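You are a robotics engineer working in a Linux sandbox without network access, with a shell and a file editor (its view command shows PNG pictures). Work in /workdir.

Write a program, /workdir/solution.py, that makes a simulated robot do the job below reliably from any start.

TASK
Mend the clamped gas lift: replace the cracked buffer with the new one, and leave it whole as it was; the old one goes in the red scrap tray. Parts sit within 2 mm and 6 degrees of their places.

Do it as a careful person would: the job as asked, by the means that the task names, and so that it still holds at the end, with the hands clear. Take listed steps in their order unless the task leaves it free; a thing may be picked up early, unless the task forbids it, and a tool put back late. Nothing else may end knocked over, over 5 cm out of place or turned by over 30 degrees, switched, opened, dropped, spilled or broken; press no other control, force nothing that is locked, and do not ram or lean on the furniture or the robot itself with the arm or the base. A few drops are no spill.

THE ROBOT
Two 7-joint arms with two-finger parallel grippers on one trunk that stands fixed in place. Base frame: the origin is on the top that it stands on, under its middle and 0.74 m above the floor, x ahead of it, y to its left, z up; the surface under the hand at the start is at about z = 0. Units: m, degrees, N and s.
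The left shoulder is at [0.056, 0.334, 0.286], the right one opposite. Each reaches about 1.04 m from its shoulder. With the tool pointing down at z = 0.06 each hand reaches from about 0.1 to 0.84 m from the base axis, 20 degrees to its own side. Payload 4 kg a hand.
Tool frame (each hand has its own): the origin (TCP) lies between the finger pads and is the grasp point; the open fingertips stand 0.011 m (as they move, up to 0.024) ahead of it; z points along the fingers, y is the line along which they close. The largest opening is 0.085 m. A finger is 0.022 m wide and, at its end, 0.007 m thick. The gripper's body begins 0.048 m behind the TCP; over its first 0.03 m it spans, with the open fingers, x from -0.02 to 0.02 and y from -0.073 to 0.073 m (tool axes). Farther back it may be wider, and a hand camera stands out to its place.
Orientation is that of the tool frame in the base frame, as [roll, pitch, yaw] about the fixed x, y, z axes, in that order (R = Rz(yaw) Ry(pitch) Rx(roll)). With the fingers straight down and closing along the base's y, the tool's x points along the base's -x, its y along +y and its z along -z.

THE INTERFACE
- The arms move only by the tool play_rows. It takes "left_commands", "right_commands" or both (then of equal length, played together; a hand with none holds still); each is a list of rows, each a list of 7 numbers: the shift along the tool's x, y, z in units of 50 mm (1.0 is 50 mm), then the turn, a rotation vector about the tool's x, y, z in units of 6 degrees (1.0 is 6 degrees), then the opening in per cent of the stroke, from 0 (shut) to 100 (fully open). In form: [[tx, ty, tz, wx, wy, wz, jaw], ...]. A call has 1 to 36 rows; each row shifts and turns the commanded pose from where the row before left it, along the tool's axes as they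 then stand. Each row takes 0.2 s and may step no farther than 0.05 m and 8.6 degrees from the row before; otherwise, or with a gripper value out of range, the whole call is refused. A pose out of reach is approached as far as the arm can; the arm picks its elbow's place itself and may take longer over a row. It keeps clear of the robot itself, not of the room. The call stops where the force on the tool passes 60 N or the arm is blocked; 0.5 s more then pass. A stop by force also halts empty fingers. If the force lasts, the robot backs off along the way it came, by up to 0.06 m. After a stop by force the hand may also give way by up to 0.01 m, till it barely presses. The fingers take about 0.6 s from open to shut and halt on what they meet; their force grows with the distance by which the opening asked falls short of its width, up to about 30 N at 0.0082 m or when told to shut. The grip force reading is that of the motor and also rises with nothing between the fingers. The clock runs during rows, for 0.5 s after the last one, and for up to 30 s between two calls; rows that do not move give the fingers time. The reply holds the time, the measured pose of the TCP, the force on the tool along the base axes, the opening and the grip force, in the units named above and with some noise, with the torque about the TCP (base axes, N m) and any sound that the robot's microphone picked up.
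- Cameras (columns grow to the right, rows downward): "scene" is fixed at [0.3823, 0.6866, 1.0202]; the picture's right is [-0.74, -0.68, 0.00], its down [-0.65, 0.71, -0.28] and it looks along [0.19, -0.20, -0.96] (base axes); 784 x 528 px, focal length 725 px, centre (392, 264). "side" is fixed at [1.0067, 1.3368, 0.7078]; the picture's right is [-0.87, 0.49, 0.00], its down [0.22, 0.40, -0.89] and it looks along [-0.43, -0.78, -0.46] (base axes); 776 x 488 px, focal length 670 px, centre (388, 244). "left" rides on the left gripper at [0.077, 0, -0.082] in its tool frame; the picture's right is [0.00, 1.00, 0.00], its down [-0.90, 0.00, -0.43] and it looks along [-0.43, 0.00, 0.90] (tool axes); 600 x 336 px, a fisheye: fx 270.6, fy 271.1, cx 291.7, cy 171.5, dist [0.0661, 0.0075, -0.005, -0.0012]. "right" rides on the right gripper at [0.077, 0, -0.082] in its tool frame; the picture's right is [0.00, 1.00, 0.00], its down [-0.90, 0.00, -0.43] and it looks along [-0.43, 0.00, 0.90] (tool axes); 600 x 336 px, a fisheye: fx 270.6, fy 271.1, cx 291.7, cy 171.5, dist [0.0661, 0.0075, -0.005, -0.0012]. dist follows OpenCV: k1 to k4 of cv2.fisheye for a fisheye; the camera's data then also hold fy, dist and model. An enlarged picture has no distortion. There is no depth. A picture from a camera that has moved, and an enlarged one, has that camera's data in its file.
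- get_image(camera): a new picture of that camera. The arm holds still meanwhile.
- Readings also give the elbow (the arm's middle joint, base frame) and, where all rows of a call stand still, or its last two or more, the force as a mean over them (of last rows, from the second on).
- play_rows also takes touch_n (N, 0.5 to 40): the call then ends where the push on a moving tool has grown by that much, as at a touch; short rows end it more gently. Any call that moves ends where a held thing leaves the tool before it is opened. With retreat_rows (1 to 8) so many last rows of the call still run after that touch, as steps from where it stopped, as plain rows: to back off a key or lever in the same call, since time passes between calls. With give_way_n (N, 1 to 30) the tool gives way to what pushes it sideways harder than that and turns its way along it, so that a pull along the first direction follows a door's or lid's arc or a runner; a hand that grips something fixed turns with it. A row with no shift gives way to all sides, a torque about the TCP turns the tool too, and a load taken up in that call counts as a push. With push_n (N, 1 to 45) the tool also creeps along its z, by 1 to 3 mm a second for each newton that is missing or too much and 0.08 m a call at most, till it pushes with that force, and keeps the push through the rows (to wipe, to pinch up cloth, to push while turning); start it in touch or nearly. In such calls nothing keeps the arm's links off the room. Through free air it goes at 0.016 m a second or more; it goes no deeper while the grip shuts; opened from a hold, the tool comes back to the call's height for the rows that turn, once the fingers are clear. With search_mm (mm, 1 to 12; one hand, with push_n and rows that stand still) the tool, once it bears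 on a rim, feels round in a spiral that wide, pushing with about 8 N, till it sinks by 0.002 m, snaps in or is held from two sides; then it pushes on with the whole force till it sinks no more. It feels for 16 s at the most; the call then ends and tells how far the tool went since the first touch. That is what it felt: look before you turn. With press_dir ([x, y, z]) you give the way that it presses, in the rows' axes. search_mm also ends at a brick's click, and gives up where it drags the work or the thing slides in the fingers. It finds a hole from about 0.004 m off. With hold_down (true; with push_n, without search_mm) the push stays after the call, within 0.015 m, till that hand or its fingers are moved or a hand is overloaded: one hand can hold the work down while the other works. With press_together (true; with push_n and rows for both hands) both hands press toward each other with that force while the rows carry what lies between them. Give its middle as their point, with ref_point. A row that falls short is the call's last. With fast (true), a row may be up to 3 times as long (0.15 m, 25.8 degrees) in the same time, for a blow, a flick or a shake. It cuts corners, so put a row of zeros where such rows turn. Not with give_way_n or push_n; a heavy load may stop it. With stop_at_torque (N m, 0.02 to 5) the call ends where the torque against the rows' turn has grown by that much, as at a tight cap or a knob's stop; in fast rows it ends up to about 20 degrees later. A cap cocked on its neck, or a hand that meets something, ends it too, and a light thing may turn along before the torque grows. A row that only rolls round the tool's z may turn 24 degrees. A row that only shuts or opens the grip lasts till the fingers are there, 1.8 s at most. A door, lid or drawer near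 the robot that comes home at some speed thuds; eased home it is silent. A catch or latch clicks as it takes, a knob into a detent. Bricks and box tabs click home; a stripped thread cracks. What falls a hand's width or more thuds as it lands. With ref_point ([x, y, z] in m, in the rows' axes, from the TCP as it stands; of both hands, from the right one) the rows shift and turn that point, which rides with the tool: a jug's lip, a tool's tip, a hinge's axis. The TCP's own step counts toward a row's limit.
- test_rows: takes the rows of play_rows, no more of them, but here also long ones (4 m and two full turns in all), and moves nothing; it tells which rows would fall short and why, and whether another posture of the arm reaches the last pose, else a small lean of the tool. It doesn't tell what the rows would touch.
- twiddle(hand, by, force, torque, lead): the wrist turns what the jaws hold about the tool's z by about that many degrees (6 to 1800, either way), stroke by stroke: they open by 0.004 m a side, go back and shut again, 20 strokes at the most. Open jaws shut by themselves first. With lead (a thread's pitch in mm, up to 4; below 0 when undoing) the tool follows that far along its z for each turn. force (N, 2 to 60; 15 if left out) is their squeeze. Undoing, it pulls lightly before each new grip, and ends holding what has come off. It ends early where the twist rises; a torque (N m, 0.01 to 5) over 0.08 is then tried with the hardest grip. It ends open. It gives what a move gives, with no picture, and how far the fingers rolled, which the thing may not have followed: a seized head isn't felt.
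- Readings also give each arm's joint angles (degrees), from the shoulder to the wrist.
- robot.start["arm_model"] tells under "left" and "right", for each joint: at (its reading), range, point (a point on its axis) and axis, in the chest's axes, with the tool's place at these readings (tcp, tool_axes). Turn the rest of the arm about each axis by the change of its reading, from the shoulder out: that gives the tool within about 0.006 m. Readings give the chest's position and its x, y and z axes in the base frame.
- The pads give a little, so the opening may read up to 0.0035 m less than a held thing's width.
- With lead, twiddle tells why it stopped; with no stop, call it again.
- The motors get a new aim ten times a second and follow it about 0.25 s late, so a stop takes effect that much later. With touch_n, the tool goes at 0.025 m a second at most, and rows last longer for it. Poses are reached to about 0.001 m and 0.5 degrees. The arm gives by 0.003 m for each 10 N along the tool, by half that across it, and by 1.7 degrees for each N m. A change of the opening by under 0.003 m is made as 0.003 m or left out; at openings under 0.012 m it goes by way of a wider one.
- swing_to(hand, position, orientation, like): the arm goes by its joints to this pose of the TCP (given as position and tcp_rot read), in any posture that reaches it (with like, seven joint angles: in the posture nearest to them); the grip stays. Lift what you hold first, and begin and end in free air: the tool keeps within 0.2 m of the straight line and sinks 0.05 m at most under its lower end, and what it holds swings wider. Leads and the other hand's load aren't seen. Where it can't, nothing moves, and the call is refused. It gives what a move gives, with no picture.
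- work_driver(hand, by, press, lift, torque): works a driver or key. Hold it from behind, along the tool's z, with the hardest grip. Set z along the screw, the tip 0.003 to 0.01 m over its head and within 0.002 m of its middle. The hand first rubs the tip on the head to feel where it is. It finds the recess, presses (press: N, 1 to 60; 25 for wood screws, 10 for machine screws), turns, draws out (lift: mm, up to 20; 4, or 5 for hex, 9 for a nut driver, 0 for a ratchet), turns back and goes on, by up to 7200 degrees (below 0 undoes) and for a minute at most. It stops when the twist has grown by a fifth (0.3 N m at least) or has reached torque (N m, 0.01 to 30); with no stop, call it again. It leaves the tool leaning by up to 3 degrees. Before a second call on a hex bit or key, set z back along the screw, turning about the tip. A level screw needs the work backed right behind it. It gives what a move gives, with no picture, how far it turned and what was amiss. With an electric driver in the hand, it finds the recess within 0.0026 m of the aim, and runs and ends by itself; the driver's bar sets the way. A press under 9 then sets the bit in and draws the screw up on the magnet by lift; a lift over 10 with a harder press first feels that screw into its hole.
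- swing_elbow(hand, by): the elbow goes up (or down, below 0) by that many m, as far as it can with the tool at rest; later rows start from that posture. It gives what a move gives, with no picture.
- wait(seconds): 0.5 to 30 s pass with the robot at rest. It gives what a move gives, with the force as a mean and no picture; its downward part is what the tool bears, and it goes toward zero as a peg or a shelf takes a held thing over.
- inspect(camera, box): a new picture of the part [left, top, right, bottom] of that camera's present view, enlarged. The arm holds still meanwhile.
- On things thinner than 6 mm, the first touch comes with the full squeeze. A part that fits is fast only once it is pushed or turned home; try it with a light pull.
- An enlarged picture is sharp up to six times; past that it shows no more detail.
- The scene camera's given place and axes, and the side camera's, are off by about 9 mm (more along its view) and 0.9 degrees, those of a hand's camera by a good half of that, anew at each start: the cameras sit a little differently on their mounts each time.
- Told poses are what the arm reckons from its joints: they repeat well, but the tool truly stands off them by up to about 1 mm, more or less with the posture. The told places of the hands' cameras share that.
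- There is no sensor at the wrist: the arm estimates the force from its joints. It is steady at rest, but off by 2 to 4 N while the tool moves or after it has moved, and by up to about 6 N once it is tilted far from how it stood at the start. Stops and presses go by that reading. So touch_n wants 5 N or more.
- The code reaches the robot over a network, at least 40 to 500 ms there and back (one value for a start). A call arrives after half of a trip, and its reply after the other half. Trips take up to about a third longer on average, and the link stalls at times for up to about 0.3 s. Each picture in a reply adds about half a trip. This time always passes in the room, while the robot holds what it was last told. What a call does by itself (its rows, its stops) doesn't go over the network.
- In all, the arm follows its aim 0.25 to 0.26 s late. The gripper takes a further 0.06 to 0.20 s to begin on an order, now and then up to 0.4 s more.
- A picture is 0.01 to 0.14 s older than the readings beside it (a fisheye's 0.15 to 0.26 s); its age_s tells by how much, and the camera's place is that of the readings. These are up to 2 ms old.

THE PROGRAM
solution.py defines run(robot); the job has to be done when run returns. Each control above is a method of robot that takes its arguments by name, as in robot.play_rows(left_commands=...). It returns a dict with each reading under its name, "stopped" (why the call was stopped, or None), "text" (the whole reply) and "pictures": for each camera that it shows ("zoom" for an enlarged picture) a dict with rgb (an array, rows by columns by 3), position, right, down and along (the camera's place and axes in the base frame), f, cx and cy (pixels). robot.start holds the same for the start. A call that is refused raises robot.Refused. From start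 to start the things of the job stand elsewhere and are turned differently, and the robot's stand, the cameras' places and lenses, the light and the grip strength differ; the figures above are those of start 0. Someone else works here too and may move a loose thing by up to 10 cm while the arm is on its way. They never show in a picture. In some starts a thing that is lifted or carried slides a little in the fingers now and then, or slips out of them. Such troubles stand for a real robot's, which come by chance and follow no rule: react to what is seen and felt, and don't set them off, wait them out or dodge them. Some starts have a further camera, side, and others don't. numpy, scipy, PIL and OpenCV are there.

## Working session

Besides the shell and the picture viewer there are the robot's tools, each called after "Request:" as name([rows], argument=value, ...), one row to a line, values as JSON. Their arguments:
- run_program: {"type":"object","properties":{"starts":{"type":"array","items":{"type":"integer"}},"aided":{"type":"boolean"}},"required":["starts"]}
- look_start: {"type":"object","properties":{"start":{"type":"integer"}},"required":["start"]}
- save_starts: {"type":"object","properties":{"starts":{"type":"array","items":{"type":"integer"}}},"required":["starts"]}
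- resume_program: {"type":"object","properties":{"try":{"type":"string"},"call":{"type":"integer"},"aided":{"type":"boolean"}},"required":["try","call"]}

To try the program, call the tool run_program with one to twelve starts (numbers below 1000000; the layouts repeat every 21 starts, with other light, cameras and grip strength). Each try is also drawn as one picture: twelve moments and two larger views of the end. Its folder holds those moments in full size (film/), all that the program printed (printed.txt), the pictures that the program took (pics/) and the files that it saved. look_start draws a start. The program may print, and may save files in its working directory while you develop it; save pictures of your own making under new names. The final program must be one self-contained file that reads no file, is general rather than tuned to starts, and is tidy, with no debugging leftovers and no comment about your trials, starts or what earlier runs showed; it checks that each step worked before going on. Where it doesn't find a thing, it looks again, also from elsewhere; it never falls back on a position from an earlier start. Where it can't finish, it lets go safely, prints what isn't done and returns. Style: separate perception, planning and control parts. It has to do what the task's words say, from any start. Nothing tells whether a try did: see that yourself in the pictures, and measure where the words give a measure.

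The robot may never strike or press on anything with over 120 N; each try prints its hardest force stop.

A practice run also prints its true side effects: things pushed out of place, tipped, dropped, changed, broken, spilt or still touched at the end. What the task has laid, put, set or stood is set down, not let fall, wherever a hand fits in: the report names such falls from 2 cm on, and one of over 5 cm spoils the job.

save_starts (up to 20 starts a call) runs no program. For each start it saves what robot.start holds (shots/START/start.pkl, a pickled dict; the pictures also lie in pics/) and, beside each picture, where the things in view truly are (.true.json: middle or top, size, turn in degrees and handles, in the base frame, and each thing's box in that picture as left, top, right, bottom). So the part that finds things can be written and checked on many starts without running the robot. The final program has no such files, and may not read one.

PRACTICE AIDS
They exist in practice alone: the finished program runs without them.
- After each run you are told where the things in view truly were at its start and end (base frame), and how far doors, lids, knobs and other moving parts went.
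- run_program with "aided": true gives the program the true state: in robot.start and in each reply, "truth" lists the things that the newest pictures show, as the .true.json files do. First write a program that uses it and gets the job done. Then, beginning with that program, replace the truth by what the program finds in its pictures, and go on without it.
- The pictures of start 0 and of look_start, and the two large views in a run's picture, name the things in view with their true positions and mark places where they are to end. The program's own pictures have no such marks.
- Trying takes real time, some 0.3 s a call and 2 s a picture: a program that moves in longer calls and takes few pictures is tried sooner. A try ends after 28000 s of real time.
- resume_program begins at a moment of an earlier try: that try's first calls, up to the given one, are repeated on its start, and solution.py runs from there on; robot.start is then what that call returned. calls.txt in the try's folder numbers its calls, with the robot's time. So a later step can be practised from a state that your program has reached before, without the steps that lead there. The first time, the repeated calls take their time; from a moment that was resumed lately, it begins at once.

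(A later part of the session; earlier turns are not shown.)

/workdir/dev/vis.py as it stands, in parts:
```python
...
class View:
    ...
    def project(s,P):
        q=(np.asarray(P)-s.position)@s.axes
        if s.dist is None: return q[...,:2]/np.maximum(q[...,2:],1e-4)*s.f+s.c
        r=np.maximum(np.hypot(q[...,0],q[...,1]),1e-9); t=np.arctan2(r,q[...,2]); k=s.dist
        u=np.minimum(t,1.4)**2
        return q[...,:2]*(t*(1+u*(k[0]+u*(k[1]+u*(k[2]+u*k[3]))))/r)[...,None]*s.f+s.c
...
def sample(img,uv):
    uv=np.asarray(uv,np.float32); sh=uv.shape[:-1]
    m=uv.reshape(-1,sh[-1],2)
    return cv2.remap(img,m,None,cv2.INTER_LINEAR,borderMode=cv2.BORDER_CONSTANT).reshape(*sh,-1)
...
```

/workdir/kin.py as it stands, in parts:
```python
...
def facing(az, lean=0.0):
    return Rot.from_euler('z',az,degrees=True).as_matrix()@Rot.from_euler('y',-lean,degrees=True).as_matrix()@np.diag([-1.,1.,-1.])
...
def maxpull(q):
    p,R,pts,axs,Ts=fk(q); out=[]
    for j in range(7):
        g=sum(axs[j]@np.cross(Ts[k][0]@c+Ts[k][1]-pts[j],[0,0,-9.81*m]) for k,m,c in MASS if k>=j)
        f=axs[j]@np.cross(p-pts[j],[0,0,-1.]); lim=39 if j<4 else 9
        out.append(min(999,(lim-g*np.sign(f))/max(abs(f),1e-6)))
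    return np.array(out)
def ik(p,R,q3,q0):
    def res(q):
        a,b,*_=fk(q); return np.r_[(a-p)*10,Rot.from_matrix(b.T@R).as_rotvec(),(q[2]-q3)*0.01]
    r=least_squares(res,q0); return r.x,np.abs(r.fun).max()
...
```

View /workdir/tmp/a.png

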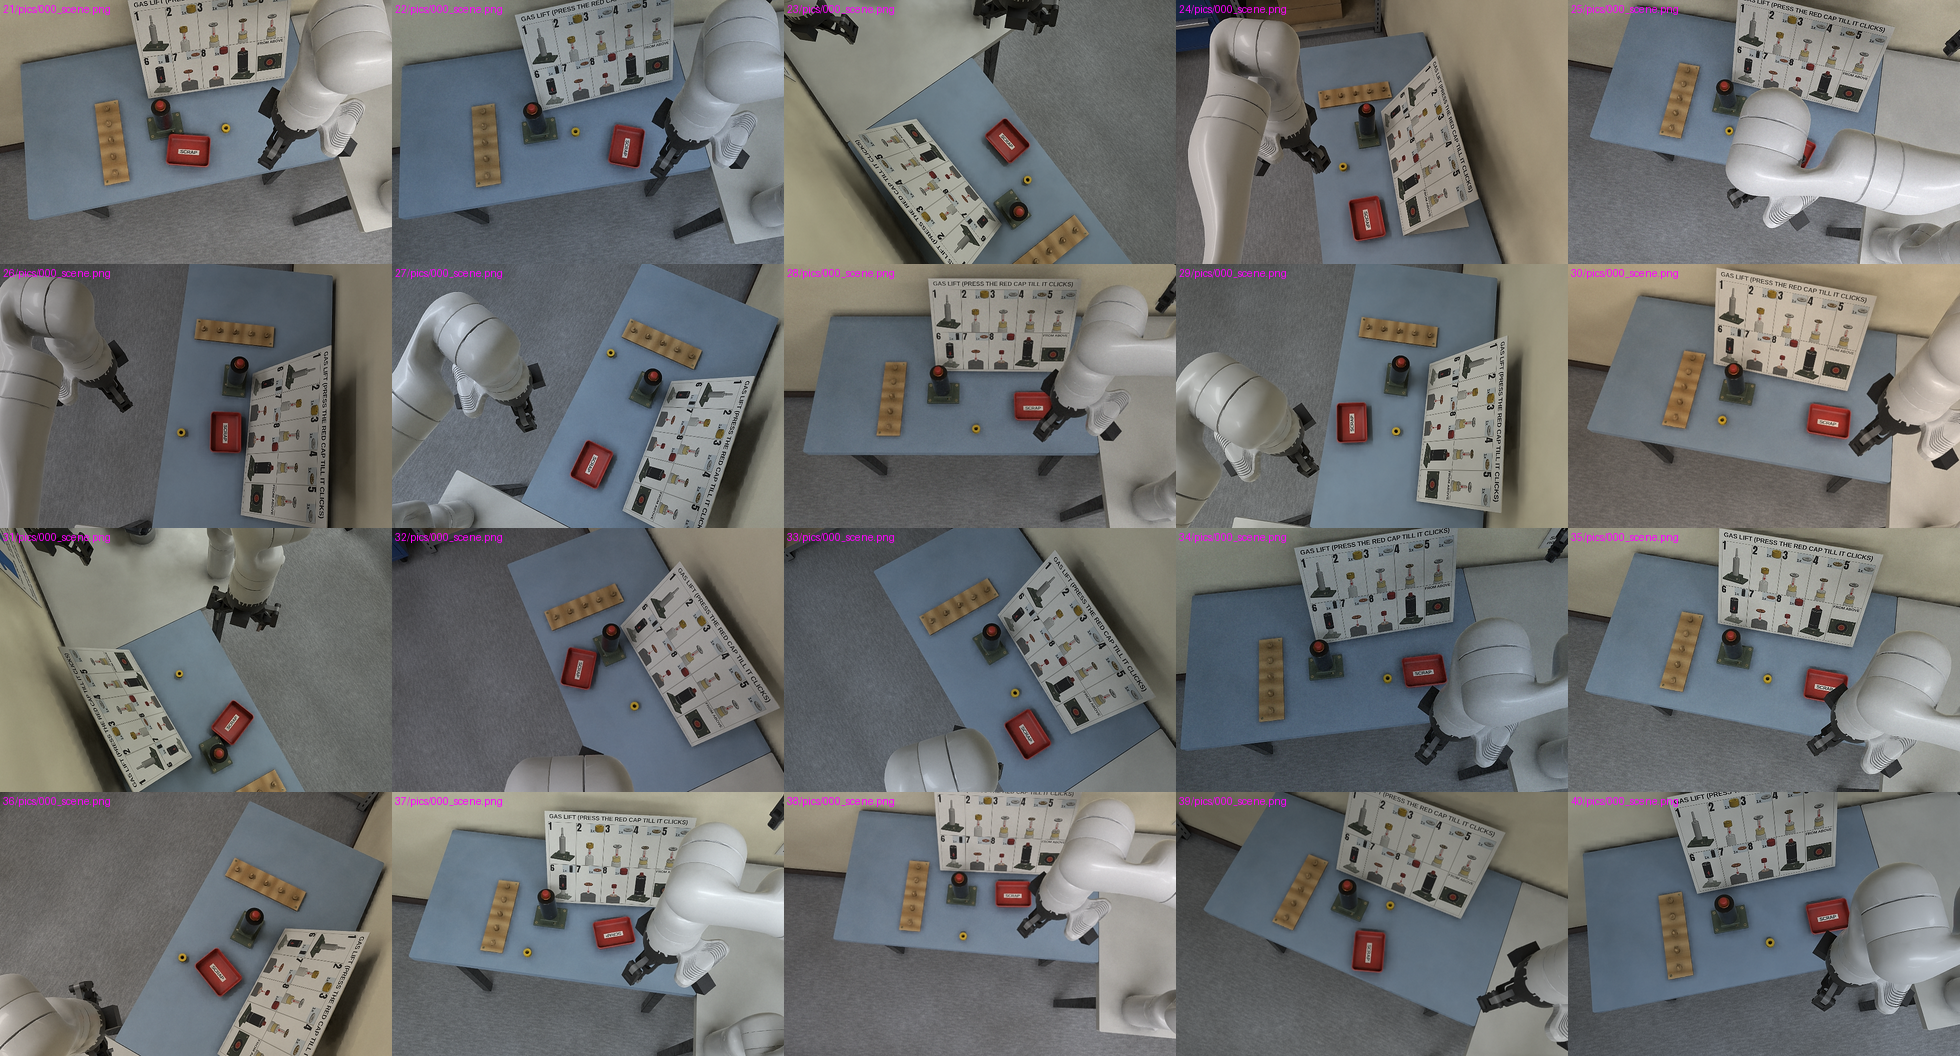

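```bash
cd /workdir; cat > dev/t4.py <<'EOF'
import sys,pickle,time,json,glob; sys.path.insert(0,'dev')
from vis import *
np.set_printoptions(suppress=True,linewidth=200)
def tones(rgb):
    l=np.log(rgb.astype(np.float32)+8)
    return np.stack([l[...,0]-l[...,1],l[...,2]-l[...,1],l[...,1]],-1)
def bench_tone(t):
    t=t.reshape(-1,3); t=t[t[:,2]>3.7]; blue=t[:,1]-t[:,0]
    return np.median(t[blue>np.percentile(blue,97)-0.13],0)
def unproject(v,uv,z):
    xy=(np.array(uv,float)-v.c)/v.f
    if v.dist is not None: xy=cv2.fisheye.undistortPoints(xy.reshape(1,1,2),np.eye(3),np.array(v.dist))[0,0]
    d=v.axes@[*xy,1]; return v.position+d*(z-v.position[2])/d[2]
def circle(c,r,z,n=24):
    a=np.linspace(0,2*np.pi,n,endpoint=False); return np.column_stack([c[0]+r*np.cos(a),c[1]+r*np.sin(a),0*a+z])
def cands(v):
    t=tones(cv2.GaussianBlur(v.rgb,(0,0),0.7)); ref=bench_tone(t); t=t-ref
    n,lab,st,cen=cv2.connectedComponentsWithStats((t[...,0]>0.65).astype(np.uint8))
    out=[]
    for i in range(1,n):
        p=unproject(v,cen[i],0.158); d=np.sqrt(st[i,4]*4/np.pi)*np.linalg.norm(p-v.position)/v.f[0]
        if not 0.014<d<0.042: continue
        dark=(sample(t,v.project(np.vstack([circle(p,0.020,0.146),*[circle(p,0.01,z,4) for z in (0.05,0.07,0.09)]])))[:,2]<-0.35).mean()
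        s=sample(t,v.project(circle(p,0.08,0,48))); bench=((np.hypot(s[:,0],s[:,1])<0.12)&s.any(1)).mean()
        out.append((dark*min(bench*4,1),dark,bench,d,p))
    return sorted(out,key=lambda x:-x[0]),ref
if __name__=='__main__':
  for k in list(range(20))+list(range(21,41)):
    s=pickle.load(open(f'shots/{k}/start.pkl','rb')); T=np.array([0.673,0.473]) if k%21 in(4,16) else np.array([0.708,0.508])
    line=f'{k} '
    for cam in ('scene','left'):
        c,ref=cands(View(s['pictures'][cam]))
        line+=f'| {cam} {ref.round(2)} '+' '.join(f'{x[0]:.2f}({x[3]*1000:.0f},{np.linalg.norm(x[4][:2]-T)*1000:.0f})' for x in c[:2])
    print(line)
EOF
python3 dev/t4.py; python3 - <<'EOF'
import sys; sys.path.insert(0,'/workdir')
from kin import *
for lean in (25,30,35,40):
  for az in (-10,-20,-30):
    out=[]
    for q3 in (-60,-75,-90,-105):
        R=facing(az,lean); p=np.array([0.703,0.510,0.1826+0.02])
        qq,e=ik(p,R,q3,np.array([-55,56,q3,82,45,42,-160.]))
        out.append(f'{maxpull(qq).min():.0f}N {qq.round().astype(int).tolist() if q3==-90 else int(qq[6])}')
    print(lean,az,*out,sep=' | ')
print(M['range'])
EOF
```

```text
0 | scene [-0.14  0.1   5.  ] 1.00(27,4) 0.00(21,236)| left [-0.46  0.46  3.99] 0.00(17,350) 0.00(21,246)
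1 | scene [-0.11  0.11  4.91] 1.00(26,8) 0.06(18,279)| left [-0.39  0.47  4.22] 0.00(18,366) 0.00(32,20)
2 | scene [-0.09  0.07  4.86] 1.00(26,11) 0.00(19,231)| left [-0.37  0.44  4.06] 0.00(17,338) 0.00(31,4)
3 | scene [-0.11  0.08  4.8 ] 1.00(25,2) 0.08(17,200)| left [-0.11  0.09  5.1 ] 1.00(25,9) 0.22(18,191)
4 | scene [-0.12  0.06  4.8 ] 1.00(26,27) 0.06(16,253)| left [-0.33  0.39  4.14] 0.00(16,326) 0.00(22,242)
5 | scene [-0.06  0.04  4.66] 1.00(28,7) 0.03(17,227)| left [-0.34  0.39  3.97] 0.00(17,330) 0.00(31,11)
6 | scene [-0.14  0.12  4.72] 1.00(27,12) 0.00(18,231)| left [-0.44  0.45  4.06] 0.00(17,308) 0.00(31,9)
7 | scene [-0.1   0.09  4.78] 1.00(26,20) 0.20(36,335)| left [-0.41  0.47  3.97] 0.00(17,320) 0.00(23,229)
8 | scene [-0.14  0.12  4.74] 1.00(26,27) 0.03(17,226)| left [-0.1   0.12  4.91] 1.00(24,4)
9 | scene [-0.07  0.09  4.93] 1.00(26,20) 0.00(19,198)| left [-0.1   0.11  5.08] 1.00(26,8) 0.08(17,192)
10 | scene [-0.15  0.15  4.77] 1.00(27,19) 0.00(20,302)| left [-0.14  0.13  4.94] 1.00(24,7) 0.08(16,295)
11 | scene [-0.1   0.08  4.75] 1.00(26,6) 0.03(18,231)| left [-0.36  0.42  4.01] 0.00(17,302) 0.00(31,12)
12 | scene [-0.11  0.1   4.7 ] 1.00(25,36) 0.00(19,154)| left [-0.4   0.43  4.01] 0.00(16,292) 0.00(30,7)
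13 | scene [-0.09  0.05  4.74] 1.00(26,21) 0.00(19,242)| left [-0.06  0.03  5.14] 1.00(23,11)
14 | scene [-0.12  0.13  4.74] 1.00(27,5) 0.00(19,198)| left [-0.4   0.49  3.93] 0.00(18,302) 0.00(30,24)
15 | scene [-0.14  0.12  4.88] 1.00(26,12) 0.00(19,224)| left [-0.32  0.43  4.11] 0.00(17,311) 0.00(31,10)
16 | scene [-0.07 -0.06  4.84] 1.00(26,13) 0.00(20,233)| left [-0.35  0.37  4.06] 0.00(17,315) 0.00(23,228)
17 | scene [-0.12  0.12  4.72] 1.00(26,8) 0.00(19,198)| left [-0.37  0.45  4.13] 0.00(19,195) 0.00(32,7)
18 | scene [-0.18  0.17  4.5 ] 1.00(26,16) 0.00(18,220)| left [-0.42  0.49  4.01] 0.00(16,307) 0.00(19,209)
19 | scene [-0.11  0.09  4.83] 1.00(26,7) 0.00(18,204)| left [-0.14  0.09  5.12] 1.00(25,4) 0.08(17,215)
21 | scene [-0.11  0.09  4.83] 1.00(25,16) 0.03(21,234)| left [-0.4   0.45  3.99] 0.00(16,319) 0.00(19,92)
22 | scene [-0.18  0.16  4.73] 1.00(26,12) 0.06(20,269)| left [-0.41  0.49  3.95] 0.00(16,356) 0.00(30,17)
23 | scene [-0.14  0.08  4.84] 1.00(25,20) 0.08(15,264)| left [-0.34  0.39  3.95] 0.00(16,360) 0.00(20,250)
24 | scene [-0.08  0.09  4.71] 1.00(26,8) 0.00(16,209)| left [-0.35  0.44  3.97] 0.00(16,302) 0.00(21,198)
25 | scene [-0.12  0.12  4.81] 1.00(26,7) 0.28(40,288)| left [-0.42  0.46  4.16] 0.00(17,332) 0.00(22,241)
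26 | scene [-0.11  0.1   4.61] 1.00(26,11) 0.02(17,244)| left [-0.41  0.45  4.2 ] 0.00(17,305) 0.00(21,211)
27 | scene [-0.17  0.15  4.82] 1.00(26,21) 0.03(18,199)| left [-0.45  0.5   4.11] 0.00(18,302) 0.00(32,5)
28 | scene [-0.11  0.1   4.72] 1.00(25,28) 0.00(19,235)| left [-0.39  0.45  3.93] 0.00(17,339) 0.00(31,5)
29 | scene [-0.13  0.09  4.81] 1.00(26,16) 0.03(18,217)| left [-0.11  0.07  5.  ] 1.00(25,6) 0.11(18,216)
30 | scene [-0.06  0.05  4.84] 1.00(26,5) 0.00(20,178)| left [-0.35  0.42  4.11] 0.00(15,306) 0.00(20,199)
31 | scene [-0.13  0.07  4.88] 1.00(24,8) 0.03(15,276)| left [-0.04  0.01  4.85] 1.00(25,3) 0.11(18,278)
32 | scene [-0.11  0.13  4.69] 1.00(26,12) 0.00(19,223)| left [-0.37  0.47  4.09] 0.00(17,338) 0.00(21,231)
33 | scene [-0.16  0.14  4.68] 1.00(25,4) 0.00(18,199)| left [-0.41  0.48  4.03] 0.00(17,297) 0.00(30,12)
34 | scene [-0.19  0.16  4.57] 1.00(25,21) 0.00(20,255)| left [-0.52  0.52  4.11] 0.00(17,334) 0.00(31,4)
35 | scene [-0.14  0.11  4.84] 1.00(25,29) 0.00(19,197)| left [-0.39  0.43  4.11] 0.00(17,311) 0.00(20,210)
36 | scene [-0.09  0.07  4.8 ] 1.00(26,12) 0.06(18,249)| left [-0.08  0.08  5.12] 1.00(24,3) 0.14(16,242)
37 | scene [-0.15  0.11  4.9 ] 1.00(26,11) 0.00(19,221)| left [-0.39  0.47  4.08] 0.00(17,340) 0.00(30,4)
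38 | scene [-0.11  0.11  4.85] 1.00(26,10) 0.00(18,189)| left [-0.1   0.1   5.18] 1.00(24,7)
39 | scene [-0.13  0.1   4.68] 1.00(26,9) 0.00(19,192)| left [-0.42  0.47  4.04] 0.00(16,332) 0.00(20,223)
40 | scene [-0.16  0.14  4.7 ] 1.00(26,19) 0.00(20,198)| left [-0.41  0.51  3.97] 0.00(18,283) 0.00(14,154)
25 | -10 | 30N -178 | 32N -186 | 31N [-53, 69, -90, 73, 75, 71, -192] | 29N -194
25 | -20 | 30N -163 | 31N -171 | 31N [-53, 69, -90, 70, 70, 72, -178] | 29N -180
25 | -30 | 29N -149 | 30N -157 | 29N [-53, 70, -90, 65, 65, 74, -163] | 28N -166
30 | -10 | 33N -179 | 35N -188 | 35N [-57, 69, -90, 79, 76, 65, -195] | 32N -196
30 | -20 | 33N -162 | 34N -171 | 34N [-57, 70, -90, 75, 70, 65, -179] | 32N -182
30 | -30 | 31N -146 | 32N -155 | 32N [-57, 71, -90, 70, 64, 68, -163] | 30N -167
35 | -10 | 36N -181 | 38N -191 | 38N [-60, 69, -90, 85, 79, 58, -198] | 35N -199
35 | -20 | 36N -159 | 38N -172 | 37N [-61, 70, -90, 80, 71, 58, -180] | 35N -183
35 | -30 | 34N -142 | 36N -154 | 35N [-60, 72, -90, 74, 63, 61, -163] | 33N -167
40 | -10 | 35N -183 | 36N -195 | 38N [-63, 70, -90, 90, 84, 52, -201] | 38N -201
40 | -20 | 38N -156 | 35N -172 | 34N [-64, 72, -90, 85, 72, 52, -181] | 35N -184
40 | -30 | 37N -137 | 39N -151 | 37N [-63, 73, -90, 78, 62, 55, -162] | 36N -167
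[[-175.0, 175.0], [-126.0, 126.0], [-175.0, 175.0], [2.0, 145.0], [-175.0, 175.0], [-117.0, 117.0], [-175.0, 175.0]]
```

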